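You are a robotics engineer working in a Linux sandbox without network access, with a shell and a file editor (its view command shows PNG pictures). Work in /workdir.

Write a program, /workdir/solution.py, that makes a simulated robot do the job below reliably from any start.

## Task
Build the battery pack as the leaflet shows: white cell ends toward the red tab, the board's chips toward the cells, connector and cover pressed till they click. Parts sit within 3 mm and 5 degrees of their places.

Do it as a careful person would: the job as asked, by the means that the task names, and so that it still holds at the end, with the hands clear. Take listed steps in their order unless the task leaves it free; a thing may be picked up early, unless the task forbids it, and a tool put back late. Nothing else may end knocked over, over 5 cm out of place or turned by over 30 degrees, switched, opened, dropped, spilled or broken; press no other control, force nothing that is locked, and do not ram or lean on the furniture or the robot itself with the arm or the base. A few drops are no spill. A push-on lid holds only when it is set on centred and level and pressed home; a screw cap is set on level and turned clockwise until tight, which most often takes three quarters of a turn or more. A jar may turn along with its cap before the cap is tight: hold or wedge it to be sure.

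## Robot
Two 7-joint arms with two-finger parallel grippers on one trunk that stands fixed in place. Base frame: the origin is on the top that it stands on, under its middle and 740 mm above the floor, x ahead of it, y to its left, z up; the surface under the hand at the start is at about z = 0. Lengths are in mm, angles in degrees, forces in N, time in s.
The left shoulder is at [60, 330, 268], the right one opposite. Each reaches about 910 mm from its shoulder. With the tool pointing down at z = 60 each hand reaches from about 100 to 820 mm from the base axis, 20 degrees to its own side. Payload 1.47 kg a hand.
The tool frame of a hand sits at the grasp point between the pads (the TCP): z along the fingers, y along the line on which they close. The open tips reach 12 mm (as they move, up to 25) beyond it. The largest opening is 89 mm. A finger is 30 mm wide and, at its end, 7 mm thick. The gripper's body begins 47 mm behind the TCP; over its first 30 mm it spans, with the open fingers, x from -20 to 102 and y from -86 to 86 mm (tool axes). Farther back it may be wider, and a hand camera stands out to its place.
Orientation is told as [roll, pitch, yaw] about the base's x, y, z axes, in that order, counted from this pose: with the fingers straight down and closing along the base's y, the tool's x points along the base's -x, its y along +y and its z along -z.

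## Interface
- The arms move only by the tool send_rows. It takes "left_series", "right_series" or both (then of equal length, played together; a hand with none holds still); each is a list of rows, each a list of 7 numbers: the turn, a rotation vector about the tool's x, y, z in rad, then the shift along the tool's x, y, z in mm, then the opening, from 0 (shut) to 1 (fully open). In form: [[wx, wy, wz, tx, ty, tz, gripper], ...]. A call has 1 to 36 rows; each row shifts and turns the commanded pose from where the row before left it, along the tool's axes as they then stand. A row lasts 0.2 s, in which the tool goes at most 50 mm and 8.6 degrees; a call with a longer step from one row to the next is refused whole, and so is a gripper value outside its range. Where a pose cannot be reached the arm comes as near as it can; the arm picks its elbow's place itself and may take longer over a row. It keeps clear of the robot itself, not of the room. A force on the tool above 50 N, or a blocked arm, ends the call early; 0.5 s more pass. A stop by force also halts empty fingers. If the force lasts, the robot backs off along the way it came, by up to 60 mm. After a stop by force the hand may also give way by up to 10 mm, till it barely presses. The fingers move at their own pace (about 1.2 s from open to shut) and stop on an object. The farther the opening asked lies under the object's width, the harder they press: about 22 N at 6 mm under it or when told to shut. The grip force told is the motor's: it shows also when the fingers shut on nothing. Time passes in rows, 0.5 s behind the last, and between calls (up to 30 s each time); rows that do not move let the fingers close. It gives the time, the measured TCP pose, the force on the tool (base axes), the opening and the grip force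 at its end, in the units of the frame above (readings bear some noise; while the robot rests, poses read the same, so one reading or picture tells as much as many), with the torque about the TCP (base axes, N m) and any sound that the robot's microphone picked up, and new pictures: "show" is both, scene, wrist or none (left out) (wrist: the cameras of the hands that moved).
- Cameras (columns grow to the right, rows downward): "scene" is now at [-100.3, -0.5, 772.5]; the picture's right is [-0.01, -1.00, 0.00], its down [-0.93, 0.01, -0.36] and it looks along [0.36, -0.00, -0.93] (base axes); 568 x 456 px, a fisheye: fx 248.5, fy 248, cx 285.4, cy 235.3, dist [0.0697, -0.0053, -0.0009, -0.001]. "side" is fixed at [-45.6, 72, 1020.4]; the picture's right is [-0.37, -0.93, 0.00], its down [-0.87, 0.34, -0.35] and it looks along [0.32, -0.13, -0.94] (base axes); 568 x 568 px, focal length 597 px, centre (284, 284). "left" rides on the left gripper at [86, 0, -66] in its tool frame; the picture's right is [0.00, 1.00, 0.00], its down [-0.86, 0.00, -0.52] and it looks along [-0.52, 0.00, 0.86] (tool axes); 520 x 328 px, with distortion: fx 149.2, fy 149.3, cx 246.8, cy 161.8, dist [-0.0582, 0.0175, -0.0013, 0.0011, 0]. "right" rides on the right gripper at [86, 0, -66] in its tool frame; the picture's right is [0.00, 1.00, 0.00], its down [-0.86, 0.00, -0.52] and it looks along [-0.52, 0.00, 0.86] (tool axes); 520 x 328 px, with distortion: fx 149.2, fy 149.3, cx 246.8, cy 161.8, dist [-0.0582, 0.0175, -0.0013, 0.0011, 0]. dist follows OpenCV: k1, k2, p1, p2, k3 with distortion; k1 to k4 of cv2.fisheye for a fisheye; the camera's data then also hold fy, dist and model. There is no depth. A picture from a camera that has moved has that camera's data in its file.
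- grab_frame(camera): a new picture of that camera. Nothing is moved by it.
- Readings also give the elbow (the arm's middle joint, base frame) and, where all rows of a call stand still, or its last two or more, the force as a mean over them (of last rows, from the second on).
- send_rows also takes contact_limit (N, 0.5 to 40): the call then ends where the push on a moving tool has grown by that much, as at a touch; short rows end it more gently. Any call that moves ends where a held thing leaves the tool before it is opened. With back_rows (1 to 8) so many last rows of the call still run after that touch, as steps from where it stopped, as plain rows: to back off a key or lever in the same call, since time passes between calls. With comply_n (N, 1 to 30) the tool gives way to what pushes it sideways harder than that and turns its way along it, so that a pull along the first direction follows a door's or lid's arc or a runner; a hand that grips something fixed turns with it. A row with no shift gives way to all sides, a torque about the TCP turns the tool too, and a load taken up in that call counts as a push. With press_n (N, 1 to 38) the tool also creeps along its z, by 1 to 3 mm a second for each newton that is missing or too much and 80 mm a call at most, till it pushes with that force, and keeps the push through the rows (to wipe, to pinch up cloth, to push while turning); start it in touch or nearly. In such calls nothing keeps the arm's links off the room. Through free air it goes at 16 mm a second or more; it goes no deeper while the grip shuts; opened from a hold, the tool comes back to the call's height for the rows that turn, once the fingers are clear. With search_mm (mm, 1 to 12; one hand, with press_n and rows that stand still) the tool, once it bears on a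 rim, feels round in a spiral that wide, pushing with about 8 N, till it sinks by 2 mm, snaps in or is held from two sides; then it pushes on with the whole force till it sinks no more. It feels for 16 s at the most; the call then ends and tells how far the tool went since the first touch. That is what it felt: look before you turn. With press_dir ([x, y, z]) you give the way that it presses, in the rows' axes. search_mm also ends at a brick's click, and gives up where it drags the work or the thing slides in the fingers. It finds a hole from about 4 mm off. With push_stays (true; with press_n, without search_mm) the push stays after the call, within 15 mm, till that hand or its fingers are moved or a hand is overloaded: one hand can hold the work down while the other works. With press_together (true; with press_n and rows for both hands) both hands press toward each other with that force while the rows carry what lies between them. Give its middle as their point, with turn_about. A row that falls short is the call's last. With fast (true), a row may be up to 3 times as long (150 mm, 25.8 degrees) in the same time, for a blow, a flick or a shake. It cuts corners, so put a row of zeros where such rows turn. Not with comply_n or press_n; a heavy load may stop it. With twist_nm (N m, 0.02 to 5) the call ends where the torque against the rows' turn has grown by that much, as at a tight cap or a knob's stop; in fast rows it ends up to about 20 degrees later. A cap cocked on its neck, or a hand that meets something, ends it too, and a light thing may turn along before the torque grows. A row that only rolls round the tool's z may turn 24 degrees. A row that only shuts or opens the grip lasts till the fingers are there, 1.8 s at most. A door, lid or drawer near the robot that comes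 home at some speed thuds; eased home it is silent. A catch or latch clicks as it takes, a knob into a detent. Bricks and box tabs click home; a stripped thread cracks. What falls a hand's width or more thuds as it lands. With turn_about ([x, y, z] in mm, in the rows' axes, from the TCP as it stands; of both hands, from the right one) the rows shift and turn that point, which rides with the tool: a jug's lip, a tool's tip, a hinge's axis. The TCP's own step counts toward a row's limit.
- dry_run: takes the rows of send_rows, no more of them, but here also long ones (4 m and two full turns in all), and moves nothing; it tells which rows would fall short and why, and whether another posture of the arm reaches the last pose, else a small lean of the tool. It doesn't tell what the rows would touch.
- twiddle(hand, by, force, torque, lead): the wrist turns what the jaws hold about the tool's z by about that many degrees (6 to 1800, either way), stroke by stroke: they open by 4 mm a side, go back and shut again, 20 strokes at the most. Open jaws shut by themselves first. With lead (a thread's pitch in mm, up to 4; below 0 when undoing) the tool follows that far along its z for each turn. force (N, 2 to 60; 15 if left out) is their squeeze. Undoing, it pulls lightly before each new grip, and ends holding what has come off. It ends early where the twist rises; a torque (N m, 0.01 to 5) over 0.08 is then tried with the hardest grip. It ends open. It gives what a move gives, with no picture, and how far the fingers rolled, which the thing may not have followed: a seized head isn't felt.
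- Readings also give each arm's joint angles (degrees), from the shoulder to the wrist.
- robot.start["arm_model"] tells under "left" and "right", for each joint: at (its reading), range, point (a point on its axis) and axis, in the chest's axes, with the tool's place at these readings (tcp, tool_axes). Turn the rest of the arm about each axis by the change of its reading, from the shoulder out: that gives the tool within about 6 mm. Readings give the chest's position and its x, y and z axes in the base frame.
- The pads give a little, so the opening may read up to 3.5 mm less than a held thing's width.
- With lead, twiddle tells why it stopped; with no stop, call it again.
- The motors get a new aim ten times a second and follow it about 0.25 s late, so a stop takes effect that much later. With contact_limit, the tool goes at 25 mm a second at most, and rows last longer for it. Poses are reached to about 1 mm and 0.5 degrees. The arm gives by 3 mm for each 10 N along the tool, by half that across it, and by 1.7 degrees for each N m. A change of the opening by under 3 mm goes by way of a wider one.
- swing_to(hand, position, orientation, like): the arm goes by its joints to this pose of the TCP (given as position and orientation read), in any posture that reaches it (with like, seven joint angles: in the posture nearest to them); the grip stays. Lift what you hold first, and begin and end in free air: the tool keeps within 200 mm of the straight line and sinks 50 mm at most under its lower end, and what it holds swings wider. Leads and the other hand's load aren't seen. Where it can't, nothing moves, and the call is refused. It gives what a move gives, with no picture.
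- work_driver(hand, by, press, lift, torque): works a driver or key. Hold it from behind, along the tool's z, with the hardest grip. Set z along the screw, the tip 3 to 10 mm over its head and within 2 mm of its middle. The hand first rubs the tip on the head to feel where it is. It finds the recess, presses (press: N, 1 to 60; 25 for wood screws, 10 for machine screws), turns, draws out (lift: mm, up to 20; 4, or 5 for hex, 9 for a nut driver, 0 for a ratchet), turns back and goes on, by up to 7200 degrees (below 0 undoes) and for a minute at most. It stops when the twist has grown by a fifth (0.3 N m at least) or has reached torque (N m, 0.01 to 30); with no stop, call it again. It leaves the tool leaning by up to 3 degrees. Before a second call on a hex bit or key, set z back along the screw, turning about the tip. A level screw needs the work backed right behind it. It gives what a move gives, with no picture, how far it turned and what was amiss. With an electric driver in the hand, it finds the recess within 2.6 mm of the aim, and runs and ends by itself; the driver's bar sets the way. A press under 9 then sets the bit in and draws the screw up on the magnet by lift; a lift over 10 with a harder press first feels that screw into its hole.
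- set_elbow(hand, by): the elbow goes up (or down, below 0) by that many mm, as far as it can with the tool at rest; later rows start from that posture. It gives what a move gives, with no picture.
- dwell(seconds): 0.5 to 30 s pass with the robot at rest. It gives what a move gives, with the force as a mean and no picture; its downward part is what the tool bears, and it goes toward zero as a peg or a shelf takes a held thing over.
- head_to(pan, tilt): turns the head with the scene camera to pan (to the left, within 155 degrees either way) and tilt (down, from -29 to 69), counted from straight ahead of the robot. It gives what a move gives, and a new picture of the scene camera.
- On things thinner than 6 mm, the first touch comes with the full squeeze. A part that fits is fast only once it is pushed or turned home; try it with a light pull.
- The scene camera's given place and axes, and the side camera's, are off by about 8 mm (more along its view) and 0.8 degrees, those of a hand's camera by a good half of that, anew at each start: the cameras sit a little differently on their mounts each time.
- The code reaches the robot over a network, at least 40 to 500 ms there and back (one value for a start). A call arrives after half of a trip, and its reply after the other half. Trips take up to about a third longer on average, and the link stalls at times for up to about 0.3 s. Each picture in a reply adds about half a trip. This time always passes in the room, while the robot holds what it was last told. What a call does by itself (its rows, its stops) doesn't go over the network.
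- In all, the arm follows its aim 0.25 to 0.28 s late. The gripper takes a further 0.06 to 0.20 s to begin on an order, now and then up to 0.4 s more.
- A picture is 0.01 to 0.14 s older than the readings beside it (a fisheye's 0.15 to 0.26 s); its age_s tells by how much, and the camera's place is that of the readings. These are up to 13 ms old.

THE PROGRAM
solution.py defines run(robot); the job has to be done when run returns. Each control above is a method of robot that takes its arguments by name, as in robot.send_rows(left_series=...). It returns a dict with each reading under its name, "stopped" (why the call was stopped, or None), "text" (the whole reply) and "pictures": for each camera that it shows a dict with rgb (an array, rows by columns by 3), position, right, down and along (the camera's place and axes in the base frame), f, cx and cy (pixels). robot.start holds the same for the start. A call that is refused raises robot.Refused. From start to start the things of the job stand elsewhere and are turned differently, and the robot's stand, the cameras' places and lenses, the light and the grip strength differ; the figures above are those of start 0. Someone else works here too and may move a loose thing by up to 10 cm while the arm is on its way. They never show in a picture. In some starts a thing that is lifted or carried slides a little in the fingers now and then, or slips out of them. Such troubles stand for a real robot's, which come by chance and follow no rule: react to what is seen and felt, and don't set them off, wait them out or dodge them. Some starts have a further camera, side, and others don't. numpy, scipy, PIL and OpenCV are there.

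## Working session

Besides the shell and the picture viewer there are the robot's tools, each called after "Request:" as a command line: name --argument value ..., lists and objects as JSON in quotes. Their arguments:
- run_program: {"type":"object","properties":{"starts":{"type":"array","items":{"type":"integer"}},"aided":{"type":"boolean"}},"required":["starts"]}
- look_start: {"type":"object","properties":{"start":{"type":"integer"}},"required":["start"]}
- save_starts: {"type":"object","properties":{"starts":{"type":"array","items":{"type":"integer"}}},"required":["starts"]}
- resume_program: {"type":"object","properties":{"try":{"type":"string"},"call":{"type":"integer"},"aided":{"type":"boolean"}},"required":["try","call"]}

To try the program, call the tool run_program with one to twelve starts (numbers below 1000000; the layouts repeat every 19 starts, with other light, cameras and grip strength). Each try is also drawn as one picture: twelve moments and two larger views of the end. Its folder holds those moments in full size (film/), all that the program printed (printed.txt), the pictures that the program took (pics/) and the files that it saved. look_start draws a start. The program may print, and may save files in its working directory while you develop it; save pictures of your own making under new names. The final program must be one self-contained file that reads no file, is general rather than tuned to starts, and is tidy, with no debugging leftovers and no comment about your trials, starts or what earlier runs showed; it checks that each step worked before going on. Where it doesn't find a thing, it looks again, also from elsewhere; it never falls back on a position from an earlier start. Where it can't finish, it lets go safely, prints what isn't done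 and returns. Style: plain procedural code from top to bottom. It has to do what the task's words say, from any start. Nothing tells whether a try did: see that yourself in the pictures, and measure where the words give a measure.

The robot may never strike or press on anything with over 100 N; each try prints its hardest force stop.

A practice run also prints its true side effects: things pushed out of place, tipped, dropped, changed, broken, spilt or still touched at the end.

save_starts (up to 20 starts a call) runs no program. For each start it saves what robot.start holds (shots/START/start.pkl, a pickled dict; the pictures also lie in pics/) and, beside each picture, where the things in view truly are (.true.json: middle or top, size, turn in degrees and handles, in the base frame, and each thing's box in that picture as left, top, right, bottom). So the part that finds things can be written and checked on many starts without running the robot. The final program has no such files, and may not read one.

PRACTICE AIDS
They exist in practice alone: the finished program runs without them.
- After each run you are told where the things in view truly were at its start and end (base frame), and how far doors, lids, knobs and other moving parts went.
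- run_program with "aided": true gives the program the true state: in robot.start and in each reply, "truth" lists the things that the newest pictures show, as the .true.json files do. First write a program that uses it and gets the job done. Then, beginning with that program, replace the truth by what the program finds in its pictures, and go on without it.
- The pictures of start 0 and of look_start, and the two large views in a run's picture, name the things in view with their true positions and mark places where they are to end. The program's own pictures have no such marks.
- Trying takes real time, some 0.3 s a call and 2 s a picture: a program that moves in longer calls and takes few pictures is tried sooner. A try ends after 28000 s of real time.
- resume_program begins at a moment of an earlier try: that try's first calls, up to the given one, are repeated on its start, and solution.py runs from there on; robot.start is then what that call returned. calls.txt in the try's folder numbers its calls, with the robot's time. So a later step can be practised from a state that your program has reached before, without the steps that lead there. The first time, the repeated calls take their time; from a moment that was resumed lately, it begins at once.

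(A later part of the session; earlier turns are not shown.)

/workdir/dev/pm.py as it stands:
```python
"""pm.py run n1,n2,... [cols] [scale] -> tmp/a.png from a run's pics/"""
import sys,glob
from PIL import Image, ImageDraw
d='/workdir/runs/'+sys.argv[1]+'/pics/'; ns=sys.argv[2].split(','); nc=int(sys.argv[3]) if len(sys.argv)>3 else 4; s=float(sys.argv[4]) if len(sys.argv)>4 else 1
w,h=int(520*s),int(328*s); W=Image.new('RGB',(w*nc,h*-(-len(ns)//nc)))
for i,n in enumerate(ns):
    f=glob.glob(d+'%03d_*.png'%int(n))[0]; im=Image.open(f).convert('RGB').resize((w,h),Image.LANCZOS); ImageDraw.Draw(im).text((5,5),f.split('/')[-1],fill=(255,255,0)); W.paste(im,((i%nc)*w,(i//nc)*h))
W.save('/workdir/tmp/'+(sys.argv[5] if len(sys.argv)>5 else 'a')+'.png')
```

Request:
run_program --starts '[266,267,268,269,270,271,272,273,274,275,276,277]'

```text
start 266: the program ran to its end; ended at 791 s after 513 calls; force stops 0; side effects: none; picture: runs/053_start266/film.png
truly, at the start (base frame, mm): battery shell middle [148.0, -144.0, 6.0], turned 6.0 degrees; battery cell middle [495.0, 131.0, 9.0], turned 122.0 degrees; battery cell middle [368.0, -108.0, 9.0], turned -176.0 degrees; battery cell middle [173.0, 16.0, 9.0], turned 141.0 degrees; battery cell middle [254.0, 53.0, 9.0], turned 57.0 degrees; battery cell middle [320.0, -15.0, 9.0], turned 100.0 degrees; battery cell middle [539.0, 158.0, 9.0], turned 167.0 degrees; contact plate middle [346.0, -334.0, 13.0], turned -97.0 degrees; contact plate middle [341.0, -373.0, 13.0], turned -97.0 degrees; contact plate middle [336.0, -413.0, 13.0], turned -97.0 degrees; contact plate middle [331.0, -453.0, 13.0], turned -97.0 degrees; protection board middle [403.0, -401.0, 13.0], turned -97.0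 degrees; connector block middle [381.0, -246.0, 8.0], turned 38.0 degrees; battery cover middle [465.0, -108.0, 10.0], turned -90.0 degrees; leaflet middle [610.0, -89.0, 133.0], turned -91.0 degrees; slotted plate holder middle [364.0, -396.0, 5.0], turned -97.0 degrees
truly, at the end (base frame, mm): battery shell middle [217.0, -157.0, 6.0], turned -39.0 degrees; battery cell middle [252.0, -217.0, 12.0], turned -39.0 degrees; battery cell middle [152.0, -107.0, 12.0], turned -39.0 degrees; battery cell middle [195.0, -170.0, 12.0], turned -40.0 degrees; battery cell middle [209.0, -154.0, 12.0], turned -39.0 degrees; battery cell middle [138.0, -124.0, 12.0], turned -39.0 degrees; battery cell middle [267.0, -200.0, 12.0], turned -39.0 degrees; contact plate middle [231.0, -185.0, 12.0], turned -39.0 degrees; contact plate middle [174.0, -138.0, 12.0], turned -39.0 degrees; contact plate middle [288.0, -231.0, 12.0], turned -39.0 degrees; contact plate middle [117.0, -92.0, 12.0], turned -39.0 degrees; protection board middle [217.0, -143.0, 12.0], turned -39.0 degrees; connector block middle [275.0, -168.0, 11.0], turned 141.0 degrees; battery cover middle [204.0, -160.0, 16.0], turned -39.0 degrees
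Setback: the cell did not drop into its bay.
Setback: the connector lies otherwise than it seemed.

start 267: the program ran to its end; ended at 911 s after 637 calls; force stops 1, the hardest at 50 N; side effects: none; picture: runs/053_start267/film.png
truly, at the start (base frame, mm): battery shell middle [304.0, -126.0, 6.0], turned -99.0 degrees; battery cell middle [112.0, 15.0, 9.0], turned -136.0 degrees; battery cell middle [196.0, 256.0, 9.0], turned 138.0 degrees; battery cell middle [402.0, 320.0, 9.0], turned 152.0 degrees; battery cell middle [161.0, 142.0, 9.0], turned -149.0 degrees; battery cell middle [436.0, 32.0, 9.0], turned 170.0 degrees; battery cell middle [468.0, 118.0, 9.0], turned 101.0 degrees; contact plate middle [360.0, -307.0, 13.0], turned -95.0 degrees; contact plate middle [356.0, -347.0, 13.0], turned -95.0 degrees; contact plate middle [353.0, -387.0, 13.0], turned -95.0 degrees; contact plate middle [350.0, -427.0, 13.0], turned -95.0 degrees; protection board middle [419.0, -372.0, 13.0], turned -95.0 degrees; connector block middle [232.0, -399.0, 8.0], turned -148.0 degrees; battery cover middle [431.0, -138.0, 10.0], turned -93.0 degrees; slotted plate holder middle [380.0, -369.0, 5.0], turned -95.0 degrees; ribbed cell holder middle [341.0, 159.0, 4.0], turned -92.0 degrees
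truly, at the end (base frame, mm): battery shell middle [303.0, -127.0, 6.0], turned -99.0 degrees; battery cell middle [281.0, -115.0, 12.0], turned -99.0 degrees; battery cell middle [268.0, -187.0, 12.0], turned -99.0 degrees; battery cell middle [315.0, -46.0, 12.0], turned -99.0 degrees; battery cell middle [292.0, -41.0, 12.0], turned -99.0 degrees; battery cell middle [303.0, -118.0, 12.0], turned -99.0 degrees; battery cell middle [290.0, -190.0, 12.0], turned -99.0 degrees; contact plate middle [273.0, -225.0, 12.0], turned -99.0 degrees; contact plate middle [285.0, -152.0, 12.0], turned 81.0 degrees; contact plate middle [297.0, -79.0, 12.0], turned -99.0 degrees; contact plate middle [310.0, -7.0, 12.0], turned 81.0 degrees; protection board middle [315.0, -120.0, 12.0], turned -99.0 degrees; connector block middle [322.0, -182.0, 11.0], turned 81.0 degrees; battery cover middle [294.0, -116.0, 16.0], turned -99.0 degrees
Setback: the plate slipped from the hand.
Setback: the plate slipped from the hand.
Setback: the board slipped from the hand.
Setback: the right arm finds no way.
Setback: the board slipped from the hand.

start 268: the program ran to its end; ended at 651 s after 452 calls; force stops 0; side effects: none; picture: runs/053_start268/film.png
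truly, at the start (base frame, mm): battery shell middle [372.0, -119.0, 6.0], turned -96.0 degrees; battery cell middle [221.0, -78.0, 9.0], turned 46.0 degrees; battery cell middle [250.0, 43.0, 9.0], turned -56.0 degrees; battery cell middle [190.0, 220.0, 9.0], turned 45.0 degrees; battery cell middle [488.0, 162.0, 9.0], turned 4.0 degrees; battery cell middle [480.0, 291.0, 9.0], turned 172.0 degrees; battery cell middle [293.0, 341.0, 9.0], turned -32.0 degrees; contact plate middle [373.0, -343.0, 13.0], turned -124.0 degrees; contact plate middle [351.0, -376.0, 13.0], turned -124.0 degrees; contact plate middle [329.0, -409.0, 13.0], turned -124.0 degrees; contact plate middle [307.0, -443.0, 13.0], turned -124.0 degrees; protection board middle [394.0, -429.0, 13.0], turned -124.0 degrees; connector block middle [276.0, -198.0, 8.0], turned -123.0 degrees; battery cover middle [472.0, -97.0, 10.0], turned -92.0 degrees; ribbed cell holder middle [370.0, 152.0, 4.0], turned -90.0 degrees; slotted plate holder middle [361.0, -407.0, 5.0], turned -124.0 degrees
truly, at the end (base frame, mm): battery shell middle [375.0, -120.0, 6.0], turned -96.0 degrees; battery cell middle [373.0, -111.0, 12.0], turned -96.0 degrees; battery cell middle [343.0, -183.0, 12.0], turned -96.0 degrees; battery cell middle [351.0, -109.0, 12.0], turned -97.0 degrees; battery cell middle [382.0, -38.0, 12.0], turned -96.0 degrees; battery cell middle [360.0, -36.0, 12.0], turned -96.0 degrees; battery cell middle [365.0, -185.0, 12.0], turned -96.0 degrees; contact plate middle [375.0, -1.0, 12.0], turned 84.0 degrees; contact plate middle [367.0, -74.0, 12.0], turned 84.0 degrees; contact plate middle [358.0, -147.0, 12.0], turned -96.0 degrees; contact plate middle [350.0, -220.0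, 12.0], turned -97.0 degrees; protection board middle [386.0, -113.0, 12.0], turned -96.0 degrees; connector block middle [397.0, -175.0, 11.0], turned -96.0 degrees; battery cover middle [365.0, -111.0, 16.0], turned 84.0 degrees
Setback: the cell is not where it was last seen.
Setback: the fingers did not get down to the cell.
Setback: the fingers did not get down to the cell.

start 269: the program ran to its end; ended at 720 s after 450 calls; force stops 0; side effects: none; picture: runs/053_start269/film.png
truly, at the start (base frame, mm): battery shell middle [373.0, 4.0, 6.0], turned -94.0 degrees; battery cell middle [376.0, 186.0, 9.0], turned 174.0 degrees; battery cell middle [238.0, 154.0, 9.0], turned -108.0 degrees; battery cell middle [634.0, 348.0, 9.0], turned 134.0 degrees; battery cell middle [400.0, 433.0, 9.0], turned 55.0 degrees; battery cell middle [295.0, 37.0, 9.0], turned 83.0 degrees; battery cell middle [528.0, 318.0, 9.0], turned -172.0 degrees; contact plate middle [287.0, -195.0, 13.0], turned -108.0 degrees; contact plate middle [275.0, -233.0, 13.0], turned -108.0 degrees; contact plate middle [262.0, -271.0, 13.0], turned -108.0 degrees; contact plate middle [250.0, -309.0, 13.0], turned -108.0 degrees; protection board middle [330.0, -272.0, 13.0], turned -108.0 degrees; connector block middle [539.0, -229.0, 8.0], turned -50.0 degrees; battery cover middle [470.0, 42.0, 10.0], turned -92.0 degrees; ribbed cell holder middle [370.0, 302.0, 4.0], turned -90.0 degrees; slotted plate holder middle [292.0, -259.0, 5.0], turned -108.0 degrees
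truly, at the end (base frame, mm): battery shell middle [374.0, 4.0, 6.0], turned -94.0 degrees; battery cell middle [351.0, 14.0, 12.0], turned -94.0 degrees; battery cell middle [368.0, -61.0, 12.0], turned -94.0 degrees; battery cell middle [346.0, -60.0, 12.0], turned -94.0 degrees; battery cell middle [356.0, 87.0, 12.0], turned -94.0 degrees; battery cell middle [377.0, 86.0, 12.0], turned -94.0 degrees; battery cell middle [372.0, 12.0, 12.0], turned -94.0 degrees; contact plate middle [364.0, 50.0, 12.0], turned -93.0 degrees; contact plate middle [359.0, -23.0, 12.0], turned 86.0 degrees; contact plate middle [368.0, 124.0, 12.0], turned 87.0 degrees; contact plate middle [354.0, -97.0, 12.0], turned -94.0 degrees; protection board middle [385.0, 12.0, 12.0], turned -94.0 degrees; connector block middle [399.0, -49.0, 11.0], turned -93.0 degrees; battery cover middle [364.0, 13.0, 16.0], turned -94.0 degrees
Setback: the cell is not where it was last seen.

start 270: the program ran to its end; ended at 612 s after 420 calls; force stops 0; side effects: none; picture: runs/053_start270/film.png
truly, at the start (base frame, mm): battery shell middle [352.0, 16.0, 6.0], turned -95.0 degrees; battery cell middle [154.0, 198.0, 9.0], turned -122.0 degrees; battery cell middle [229.0, 140.0, 9.0], turned 91.0 degrees; battery cell middle [503.0, 311.0, 9.0], turned -170.0 degrees; battery cell middle [486.0, 163.0, 9.0], turned -138.0 degrees; battery cell middle [254.0, 22.0, 9.0], turned 8.0 degrees; battery cell middle [418.0, 207.0, 13.0], turned -90.0 degrees; contact plate middle [257.0, -245.0, 13.0], turned -97.0 degrees; contact plate middle [252.0, -285.0, 13.0], turned -97.0 degrees; contact plate middle [247.0, -325.0, 13.0], turned -97.0 degrees;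 contact plate middle [242.0, -364.0, 13.0], turned -97.0 degrees; protection board middle [314.0, -313.0, 13.0], turned -97.0 degrees; connector block middle [189.0, -94.0, 8.0], turned 109.0 degrees; battery cover middle [472.0, -11.0, 10.0], turned -93.0 degrees; leaflet middle [629.0, -8.0, 133.0], turned -90.0 degrees; ribbed cell holder middle [370.0, 252.0, 4.0], turned -90.0 degrees
truly, at the end (base frame, mm): battery shell middle [353.0, 18.0, 6.0], turned -95.0 degrees; battery cell middle [331.0, 29.0, 12.0], turned -95.0 degrees; battery cell middle [359.0, 101.0, 12.0], turned -95.0 degrees; battery cell middle [345.0, -47.0, 12.0], turned -95.0 degrees; battery cell middle [324.0, -44.0, 12.0], turned -95.0 degrees; battery cell middle [336.0, 103.0, 12.0], turned -95.0 degrees; battery cell middle [352.0, 27.0, 12.0], turned -96.0 degrees; contact plate middle [345.0, 64.0, 12.0], turned -95.0 degrees; contact plate middle [352.0, 138.0, 12.0], turned -95.0 degrees; contact plate middle [337.0, -9.0, 12.0], turned -95.0 degrees; contact plate middle [331.0, -82.0, 12.0], turned -95.0 degrees; protection board middle [365.0, 26.0, 12.0], turned -95.0 degrees; connector block middle [376.0, -36.0, 11.0], turned 85.0 degrees; battery cover middle [343.0, 28.0, 16.0], turned 85.0 degrees

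start 271: the program ran to its end; ended at 777 s after 462 calls; force stops 0; side effects: none; picture: runs/053_start271/film.png
truly, at the start (base frame, mm): battery shell middle [265.0, -27.0, 6.0], turned -93.0 degrees; battery cell middle [166.0, 116.0, 9.0], turned -50.0 degrees; battery cell middle [384.0, 279.0, 9.0], turned -34.0 degrees; battery cell middle [309.0, 347.0, 12.0], turned 51.0 degrees; battery cell middle [164.0, 0.0, 9.0], turned 61.0 degrees; battery cell middle [76.0, 182.0, 9.0], turned 75.0 degrees; battery cell middle [15.0, 159.0, 9.0], turned 81.0 degrees; contact plate middle [248.0, -239.0, 13.0], turned -88.0 degrees; contact plate middle [249.0, -279.0, 13.0], turned -88.0 degrees; contact plate middle [251.0, -319.0, 13.0], turned -88.0 degrees; contact plate middle [252.0, -359.0, 13.0], turned -88.0 degrees; protection board middle [315.0, -297.0, 13.0], turned -88.0 degrees; connector block middle [18.0, -118.0, 8.0], turned -145.0 degrees; battery cover middle [356.0, -18.0, 10.0], turned -89.0 degrees; leaflet middle [516.0, -32.0, 133.0], turned -88.0 degrees; ribbed cell holder middle [270.0, 252.0, 4.0], turned -90.0 degrees
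truly, at the end (base frame, mm): battery shell middle [266.0, -26.0, 6.0], turned -92.0 degrees; battery cell middle [267.0, 56.0, 12.0], turned -92.0 degrees; battery cell middle [244.0, 57.0, 12.0], turned -92.0 degrees; battery cell middle [264.0, -18.0, 12.0], turned -92.0 degrees; battery cell middle [242.0, -17.0, 12.0], turned -92.0 degrees; battery cell middle [261.0, -91.0, 12.0], turned -92.0 degrees; battery cell middle [239.0, -91.0, 12.0], turned -92.0 degrees; contact plate middle [257.0, 93.0, 12.0], turned 88.0 degrees; contact plate middle [255.0, 20.0, 12.0], turned 89.0 degrees; contact plate middle [252.0, -54.0, 12.0], turned 88.0 degrees; contact plate middle [250.0, -128.0, 12.0], turned -92.0 degrees; protection board middle [277.0, -18.0, 12.0], turned -92.0 degrees; connector block middle [292.0, -79.0, 11.0], turned -92.0 degrees; battery cover middle [255.0, -17.0, 16.0], turned -92.0 degrees
Setback: the cell is not where it was last seen.
Setback: the cell is not where it was last seen.
Setback: the cell lies otherwise than it seemed.
Setback: the cell did not drop into its bay.
Setback: the left arm finds no way.
Setback: the left arm finds no way.

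start 272: the program ran to its end; ended at 746 s after 463 calls; force stops 0; side effects: none; picture: runs/053_start272/film.png
truly, at the start (base frame, mm): battery shell middle [351.0, -24.0, 6.0], turned -87.0 degrees; battery cell middle [368.0, 413.0, 9.0], turned -58.0 degrees; battery cell middle [254.0, -71.0, 9.0], turned -81.0 degrees; battery cell middle [218.0, 123.0, 9.0], turned 96.0 degrees; battery cell middle [431.0, 225.0, 12.0], turned 135.0 degrees; battery cell middle [285.0, 333.0, 12.0], turned -29.0 degrees; battery cell middle [135.0, 197.0, 9.0], turned -134.0 degrees; contact plate middle [329.0, -224.0, 13.0], turned -87.0 degrees; contact plate middle [332.0, -264.0, 13.0], turned -87.0 degrees; contact plate middle [334.0, -304.0, 13.0], turned -87.0 degrees; contact plate middle [337.0, -344.0, 13.0], turned -87.0 degrees; protection board middle [398.0, -280.0, 13.0], turned -87.0 degrees; connector block middle [164.0, -173.0, 8.0], turned 142.0 degrees; battery cover middle [440.0, -52.0, 10.0], turned -89.0 degrees; leaflet middle [617.0, 15.0, 133.0], turned -88.0 degrees; ribbed cell holder middle [354.0, 235.0, 4.0], turned -97.0 degrees
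truly, at the end (base frame, mm): battery shell middle [353.0, -25.0, 6.0], turned -87.0 degrees; battery cell middle [350.0, -16.0, 12.0], turned -87.0 degrees; battery cell middle [324.0, 56.0, 12.0], turned -86.0 degrees; battery cell middle [346.0, 58.0, 12.0], turned -87.0 degrees; battery cell middle [332.0, -91.0, 12.0], turned -87.0 degrees; battery cell middle [329.0, -17.0, 12.0], turned -87.0 degrees; battery cell middle [354.0, -90.0, 12.0], turned -87.0 degrees; contact plate middle [334.0, 94.0, 12.0], turned -87.0 degrees; contact plate middle [338.0, 20.0, 12.0], turned 93.0 degrees; contact plate middle [341.0, -53.0, 12.0], turned -87.0 degrees; contact plate middle [345.0, -127.0, 12.0], turned -87.0 degrees; protection board middle [363.0, -15.0, 12.0], turned -87.0 degrees; connector block middle [384.0, -75.0, 11.0], turned -87.0 degrees; battery cover middle [342.0, -17.0, 16.0], turned -87.0 degrees
Setback: the cell slipped from the hand.
Setback: the cell is not where it was last seen.
Setback: the right hand does not get down.
Setback: the right arm finds no way.
Setback: the cell slipped from the hand.

start 273: the program ran to its end; ended at 1064 s after 562 calls; force stops 0; side effects: none; picture: runs/053_start273/film.png
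truly, at the start (base frame, mm): battery shell middle [201.0, -67.0, 6.0], turned -90.0 degrees; battery cell middle [98.0, -7.0, 9.0], turned 11.0 degrees; battery cell middle [63.0, -165.0, 9.0], turned -35.0 degrees; battery cell middle [315.0, 364.0, 9.0], turned 153.0 degrees; battery cell middle [202.0, 81.0, 9.0], turned -157.0 degrees; battery cell middle [377.0, 201.0, 9.0], turned -28.0 degrees; battery cell middle [7.0, 99.0, 9.0], turned -129.0 degrees; contact plate middle [213.0, -291.0, 13.0], turned -76.0 degrees; contact plate middle [223.0, -330.0, 13.0], turned -76.0 degrees; contact plate middle [233.0, -369.0, 13.0], turned -76.0 degrees; contact plate middle [242.0, -407.0, 13.0], turned -76.0 degrees; protection board middle [291.0, -333.0, 13.0], turned -76.0 degrees; connector block middle [120.0, 78.0, 8.0], turned 156.0 degrees; battery cover middle [298.0, -99.0, 10.0], turned -94.0 degrees; leaflet middle [468.0, -111.0, 133.0], turned -92.0 degrees; ribbed cell holder middle [220.0, 202.0, 4.0], turned -90.0 degrees
truly, at the end (base frame, mm): battery shell middle [202.0, -68.0, 6.0], turned -91.0 degrees; battery cell middle [197.0, -134.0, 12.0], turned -91.0 degrees; battery cell middle [200.0, -60.0, 12.0], turned -91.0 degrees; battery cell middle [180.0, 15.0, 12.0], turned -91.0 degrees; battery cell middle [178.0, -59.0, 12.0], turned -91.0 degrees; battery cell middle [202.0, 15.0, 12.0], turned -91.0 degrees; battery cell middle [176.0, -134.0, 12.0], turned -91.0 degrees; contact plate middle [192.0, 51.0, 12.0], turned -91.0 degrees; contact plate middle [190.0, -23.0, 12.0], turned 89.0 degrees; contact plate middle [188.0, -97.0, 12.0], turned -91.0 degrees; contact plate middle [187.0, -170.0, 12.0], turned -91.0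 degrees; protection board middle [213.0, -60.0, 12.0], turned 89.0 degrees; connector block middle [228.0, -121.0, 11.0], turned -91.0 degrees; battery cover middle [191.0, -60.0, 16.0], turned -91.0 degrees
Setback: the board slipped from the hand.
Setback: the board slipped from the hand.
Setback: the board slipped from the hand.
Setback: the board slipped from the hand.

start 274: the program ran to its end; ended at 656 s after 459 calls; force stops 0; side effects: none; picture: runs/053_start274/film.png
truly, at the start (base frame, mm): battery shell middle [318.0, -9.0, 6.0], turned -86.0 degrees; battery cell middle [202.0, 217.0, 9.0], turned 79.0 degrees; battery cell middle [398.0, 392.0, 9.0], turned -96.0 degrees; battery cell middle [440.0, 209.0, 9.0], turned -106.0 degrees; battery cell middle [111.0, 72.0, 9.0], turned -38.0 degrees; battery cell middle [503.0, 349.0, 9.0], turned -35.0 degrees; battery cell middle [201.0, -75.0, 9.0], turned -5.0 degrees; contact plate middle [332.0, -237.0, 13.0], turned -109.0 degrees; contact plate middle [319.0, -274.0, 13.0], turned -109.0 degrees; contact plate middle [306.0, -312.0, 13.0], turned -109.0 degrees; contact plate middle [293.0, -350.0, 13.0], turned -109.0 degrees; protection board middle [374.0, -314.0, 13.0], turned -109.0 degrees; connector block middle [208.0, -242.0, 8.0], turned -60.0 degrees; battery cover middle [418.0, 9.0, 10.0], turned -86.0 degrees; leaflet middle [570.0, -61.0, 133.0], turned -91.0 degrees; ribbed cell holder middle [320.0, 252.0, 4.0], turned -90.0 degrees
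truly, at the end (base frame, mm): battery shell middle [320.0, -8.0, 6.0], turned -86.0 degrees; battery cell middle [312.0, 74.0, 12.0], turned -86.0 degrees; battery cell middle [323.0, -74.0, 12.0], turned -86.0 degrees; battery cell middle [318.0, 0.0, 12.0], turned -86.0 degrees; battery cell middle [301.0, -75.0, 12.0], turned -86.0 degrees; battery cell middle [296.0, -1.0, 12.0], turned -86.0 degrees; battery cell middle [291.0, 72.0, 12.0], turned -87.0 degrees; contact plate middle [299.0, 110.0, 12.0], turned 94.0 degrees; contact plate middle [304.0, 36.0, 12.0], turned -86.0 degrees; contact plate middle [310.0, -38.0, 12.0], turned -86.0 degrees; contact plate middle [314.0, -111.0, 12.0], turned 94.0 degrees; protection board middle [330.0, 1.0, 12.0], turned -86.0 degrees; connector block middle [352.0, -58.0, 11.0], turned -86.0 degrees; battery cover middle [309.0, -1.0, 16.0], turned -86.0 degrees
Setback: the plate slipped from the hand.
Setback: the cover was 13 mm off centre in the fingers.
Setback: the cover lies otherwise than it seemed.

start 275: the program ran to its end; ended at 634 s after 452 calls; force stops 0; side effects: none; picture: runs/053_start275/film.png
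truly, at the start (base frame, mm): battery shell middle [336.0, 34.0, 6.0], turned -90.0 degrees; battery cell middle [378.0, 210.0, 13.0], turned -112.0 degrees; battery cell middle [227.0, 151.0, 9.0], turned -74.0 degrees; battery cell middle [310.0, 470.0, 9.0], turned -59.0 degrees; battery cell middle [176.0, 251.0, 9.0], turned -147.0 degrees; battery cell middle [258.0, 378.0, 9.0], turned 101.0 degrees; battery cell middle [526.0, 277.0, 9.0], turned -71.0 degrees; contact plate middle [288.0, -169.0, 13.0], turned -73.0 degrees; contact plate middle [300.0, -207.0, 13.0], turned -73.0 degrees; contact plate middle [312.0, -245.0, 13.0], turned -73.0 degrees; contact plate middle [323.0, -284.0, 13.0], turned -73.0 degrees; protection board middle [368.0, -207.0, 13.0], turned -73.0 degrees; connector block middle [479.0, -363.0, 8.0], turned 159.0 degrees; battery cover middle [457.0, 29.0, 10.0], turned -86.0 degrees; leaflet middle [619.0, -9.0, 133.0], turned -90.0 degrees; slotted plate holder middle [330.0, -219.0, 5.0], turned -73.0 degrees
truly, at the end (base frame, mm): battery shell middle [334.0, 36.0, 6.0], turned -91.0 degrees; battery cell middle [334.0, 119.0, 12.0], turned -91.0 degrees; battery cell middle [333.0, 45.0, 12.0], turned -91.0 degrees; battery cell middle [312.0, 120.0, 12.0], turned -91.0 degrees; battery cell middle [331.0, -29.0, 12.0], turned -91.0 degrees; battery cell middle [309.0, -28.0, 12.0], turned -91.0 degrees; battery cell middle [311.0, 45.0, 12.0], turned -91.0 degrees; contact plate middle [322.0, 82.0, 12.0], turned -91.0 degrees; contact plate middle [320.0, 8.0, 12.0], turned 89.0 degrees; contact plate middle [323.0, 156.0, 12.0], turned 89.0 degrees; contact plate middle [320.0, -65.0, 12.0], turned 89.0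 degrees; protection board middle [345.0, 45.0, 12.0], turned -91.0 degrees; connector block middle [361.0, -16.0, 11.0], turned -91.0 degrees; battery cover middle [324.0, 45.0, 16.0], turned -91.0 degrees

start 276: the program ran to its end; ended at 777 s after 472 calls; force stops 0; side effects: none; picture: runs/053_start276/film.png
truly, at the start (base frame, mm): battery shell middle [218.0, -85.0, 6.0], turned 74.0 degrees; battery cell middle [459.0, 326.0, 9.0], turned -37.0 degrees; battery cell middle [498.0, 237.0, 9.0], turned -19.0 degrees; battery cell middle [108.0, 206.0, 9.0], turned -71.0 degrees; battery cell middle [184.0, 119.0, 9.0], turned 57.0 degrees; battery cell middle [324.0, 212.0, 14.0], turned 102.0 degrees; battery cell middle [246.0, 321.0, 9.0], turned -6.0 degrees; contact plate middle [324.0, -293.0, 13.0], turned -73.0 degrees; contact plate middle [335.0, -331.0, 13.0], turned -73.0 degrees; contact plate middle [346.0, -370.0, 13.0], turned -73.0 degrees; contact plate middle [358.0, -408.0, 13.0], turned -73.0 degrees; protection board middle [403.0, -332.0, 13.0], turned -73.0 degrees; connector block middle [217.0, -282.0, 8.0], turned 54.0 degrees; battery cover middle [378.0, -85.0, 10.0], turned 95.0 degrees; leaflet middle [579.0, -58.0, 133.0], turned -90.0 degrees; slotted plate holder middle [365.0, -343.0, 5.0], turned -73.0 degrees
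truly, at the end (base frame, mm): battery shell middle [226.0, -93.0, 6.0], turned 104.0 degrees; battery cell middle [270.0, -167.0, 12.0], turned 104.0 degrees; battery cell middle [249.0, -171.0, 12.0], turned 104.0 degrees; battery cell middle [234.0, -23.0, 12.0], turned 104.0 degrees; battery cell middle [251.0, -95.0, 12.0], turned 104.0 degrees; battery cell middle [230.0, -101.0, 12.0], turned 105.0 degrees; battery cell middle [212.0, -30.0, 12.0], turned 104.0 degrees; contact plate middle [268.0, -205.0, 12.0], turned -75.0 degrees; contact plate middle [214.0, 9.0, 12.0], turned 104.0 degrees; contact plate middle [232.0, -62.0, 12.0], turned 104.0 degrees; contact plate middle [251.0, -133.0, 12.0], turned -75.0 degrees; protection board middle [218.0, -104.0, 12.0], turned 104.0 degrees; connector block middle [186.0, -50.0, 11.0], turned -76.0 degrees; battery cover middle [239.0, -98.0, 16.0], turned 104.0 degrees

start 277: the program ran to its end; ended at 926 s after 505 calls; force stops 0; side effects: none; picture: runs/053_start277/film.png
truly, at the start (base frame, mm): battery shell middle [173.0, 133.0, 6.0], turned -69.0 degrees; battery cell middle [552.0, 281.0, 9.0], turned 62.0 degrees; battery cell middle [383.0, -184.0, 9.0], turned -98.0 degrees; battery cell middle [360.0, 153.0, 13.0], turned -69.0 degrees; battery cell middle [246.0, -153.0, 9.0], turned -117.0 degrees; battery cell middle [366.0, 300.0, 9.0], turned 33.0 degrees; battery cell middle [294.0, -11.0, 9.0], turned -90.0 degrees; contact plate middle [366.0, -332.0, 13.0], turned -90.0 degrees; contact plate middle [366.0, -372.0, 13.0], turned -90.0 degrees; contact plate middle [367.0, -412.0, 13.0], turned -90.0 degrees; contact plate middle [367.0, -452.0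, 13.0], turned -90.0 degrees; protection board middle [432.0, -392.0, 13.0], turned -90.0 degrees; connector block middle [139.0, -169.0, 8.0], turned 165.0 degrees; battery cover middle [472.0, -110.0, 10.0], turned -92.0 degrees; leaflet middle [624.0, -123.0, 133.0], turned -89.0 degrees; ribbed cell holder middle [370.0, 152.0, 4.0], turned -90.0 degrees
truly, at the end (base frame, mm): battery shell middle [232.0, 52.0, 6.0], turned -99.0 degrees; battery cell middle [219.0, -13.0, 12.0], turned -100.0 degrees; battery cell middle [232.0, 60.0, 12.0], turned -99.0 degrees; battery cell middle [221.0, 137.0, 12.0], turned -99.0 degrees; battery cell middle [209.0, 64.0, 12.0], turned -99.0 degrees; battery cell middle [197.0, -9.0, 12.0], turned -99.0 degrees; battery cell middle [243.0, 134.0, 12.0], turned -99.0 degrees; contact plate middle [203.0, -47.0, 12.0], turned -99.0 degrees; contact plate middle [215.0, 26.0, 12.0], turned 81.0 degrees; contact plate middle [226.0, 98.0, 12.0], turned -99.0 degrees; contact plate middle [239.0, 171.0, 12.0], turned 81.0 degrees; protection board middle [244.0, 59.0, 12.0], turned -99.0 degrees; connector block middle [251.0, -4.0, 11.0], turned -99.0 degrees; battery cover middle [223.0, 62.0, 16.0], turned -99.0 degrees
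Setback: the shell slipped from the hand.
Setback: the cover was 11 mm off centre in the fingers.
```

```bash
cd /workdir; cat dev/ver.py; ls runs/053_start273/pics | grep png | tr '\n' ' '; ls runs/053_start273/film
```

```text
import numpy as np
# shell, 6 cells, 4 plates, board, connector, cover: x y z yaw
D={246:"303 -156 6 -87 305 -222 12 -87 278 -150 12 -87 296 -74 12 -87 274 -75 12 -87 282 -223 12 -87 300 -148 12 -86 296 -259 12 -86 291 -185 12 -86 288 -112 12 -86 283 -38 12 94 313 -147 12 -87 334 -206 11 -87 292 -148 16 -87",
247:"216 -156 6 -39 251 -217 12 -39 136 -123 12 -39 194 -171 12 -39 208 -153 12 -39 152 -106 12 -39 266 -199 12 -39 230 -184 12 -39 173 -137 12 -39 287 -231 12 -39 116 -91 12 -39 216 -143 12 -39 273 -168 11 141 202 -160 16 -39",
248:"307 -131 6 -99 285 -119 12 -99 274 -192 12 -99 296 -45 12 -99 318 -49 12 -99 307 -122 12 -99 295 -195 12 -99 301 -84 12 -99 279 -230 12 -99 290 -157 12 81 312 -11 12 81 319 -124 12 -99 327 -186 11 82 297 -120 16 -99",
249:"372 -120 6 -96 349 -108 12 -96 355 -35 12 -96 379 -37 12 -96 370 -111 12 -96 363 -185 12 -96 341 -182 12 -96 371 0 12 -96 363 -73 12 -96 356 -146 12 -96 348 -220 12 -96 383 -112 12 -96 394 -174 11 -96 362 -110 16 -96",
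250:"377 2 6 -94 358 86 12 -94 348 -61 12 -94 375 11 12 -93 380 84 12 -94 370 -63 12 -94 353 12 12 -94 372 122 12 -94 362 -25 12 86 367 48 12 -94 356 -99 12 86 388 10 12 -94 401 -51 11 -94 366 11 16 -94",
251:"353 19 6 -95 346 -46 12 -95 337 104 12 -95 330 30 12 -95 324 -43 12 -95 352 28 12 -95 359 102 12 -95 351 139 12 85 345 65 12 -95 337 -8 12 -95 331 -81 12 -95 365 27 12 -95 377 -35 11 85 343 29 16 -95",
252:"266 -28 6 -93 265 -19 12 -93 246 55 12 -92 242 -19 12 -92 268 54 12 -93 261 -93 12 -93 239 -92 12 -93 258 92 12 88 255 18 12 88 252 -55 12 87 249 -129 12 87 277 -20 12 -93 292 -80 11 -93 255 -19 16 -93",
253:"325 -17 6 -86 301 -11 12 -86 294 64 12 -86 317 65 12 -85 322 -9 12 -86 328 -82 12 -86 306 -84 12 -86 302 101 12 -86 308 27 12 -85 315 -47 12 94 320 -120 12 -85 335 -7 12 -86 357 -66 11 95 313 -9 16 -86",
254:"203 -67 6 -90 201 -133 12 -90 200 -59 12 -90 179 15 12 -90 178 -59 12 -90 200 14 12 -90 179 -133 12 -90 189 52 12 -90 190 -22 12 91 189 -96 12 -90 191 -169 12 -90 213 -59 12 -90 231 -119 11 -90 192 -59 16 -90",
255:"322 -10 6 -86 313 72 12 -86 325 -76 12 -86 319 -2 12 -86 303 -77 12 -86 297 -4 12 -85 292 70 12 -86 300 107 12 95 305 34 12 94 311 -40 12 94 316 -114 12 94 332 -1 12 -86 354 -60 11 -86 310 -3 16 94"}
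SE={'cell':[(x,y,12) for x in(-74,0,74) for y in(8.5,-12.5)],'plate':[(x,-2,12) for x in(-111,-37,37,111)],'board':[(0,21.8,12)],'conn':[(60,39.3,11)],'cover':[(0,0,15.5)]}
K=['cell']*6+['plate']*4+['board','conn','cover']
for s,t in D.items():
    A=np.array(t.split(),float).reshape(14,4); a=np.radians(A[0,3]); R=np.array([[np.cos(a),-np.sin(a)],[np.sin(a),np.cos(a)]]); o=A[0,:2]+R@(-8.5,-11.2); used=set(); worst=(0,''); wy=0
    for k,r in zip(K,A[1:]):
        p=np.r_[(r[:2]-o)@R,r[2]]; d=[np.linalg.norm(p-q) for q in SE[k]]; used.add((k,int(np.argmin(d)))); worst=max(worst,(min(d),k))
        m=360 if k in('cell','board') else 180; wy=max(wy,abs((r[3]-A[0,3]+m/2)%m-m/2))
    print(s,'seats',len(used),'worst %.1f mm (%s)'%worst,'yaw',wy)
000_left.png 000_right.png 000_scene.png 000_side.png 001_scene.png 004_scene.png 007_right.png 009_right.png 012_right.png 014_right.png 017_right.png 019_right.png 022_right.png 025_right.png 027_right.png 031_left.png 034_left.png 036_left.png 039_left.png 043_left.png 047_left.png 049_left.png 052_left.png 056_right.png 060_right.png 063_right.png 066_right.png 070_left.png 072_left.png 075_left.png 079_left.png 083_left.png 093_left.png 110_left.png 113_left.png 124_left.png 141_left.png 145_right.png 154_right.png 175_right.png 180_right.png 189_right.png 210_right.png 215_left.png 226_left.png 237_right.png 240_right.png 245_right.png 253_right.png 257_right.png 261_right.png 281_left.png 291_left.png 295_left.png 298_left.png 308_left.png 312_left.png 316_left.png 334_right.png 349_right.png 352_right.png 360_right.png 362_right.png 375_right.png 377_right.png 382_left.png 389_left.png 391_left.png 405_left.png 407_left.png 410_right.png 417_right.png 419_right.png 433_right.png 435_right.png 438_right.png 446_right.png 448_right.png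 461_right.png 463_right.png 467_right.png 483_left.png 491_left.png 494_left.png 507_left.png 509_left.png 513_left.png 530_left.png 537_left.png 540_left.png 554_left.png 556_left.png 560_left.png 569_left.png 585_left.png 587_left.png 594_left.png 597_left.png 599_left.png 601_left.png 00_0s.png
01_34s.png
02_71s.png
03_131s.png
04_184s.png
05_258s.png
06_356s.png
07_495s.png
08_647s.png
09_797s.png
10_934s.png
11_1064s.png
```

View /workdir/runs/053_start273/film.png

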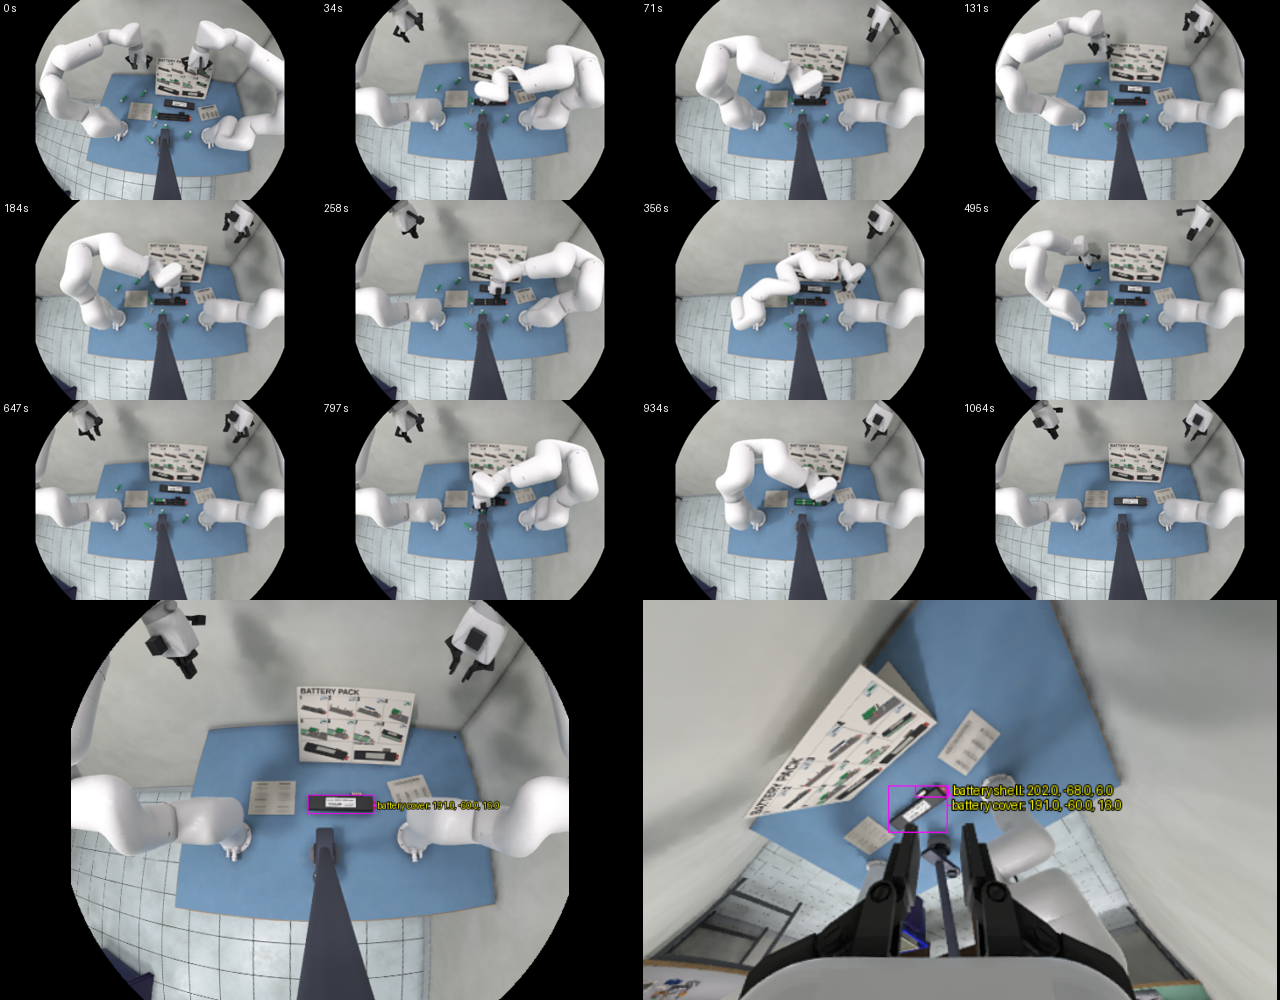

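```bash
cd /workdir/dev; python3 pm.py 053_start273 215,226,237,240,245,253,257,261,281,291,295,298,308,312,316,334,349,352,360,362 4 0.95 a;  python3 pm.py 053_start273 349,352,362,377,391,407 2 1.8 b
```

```text
(no output)
```

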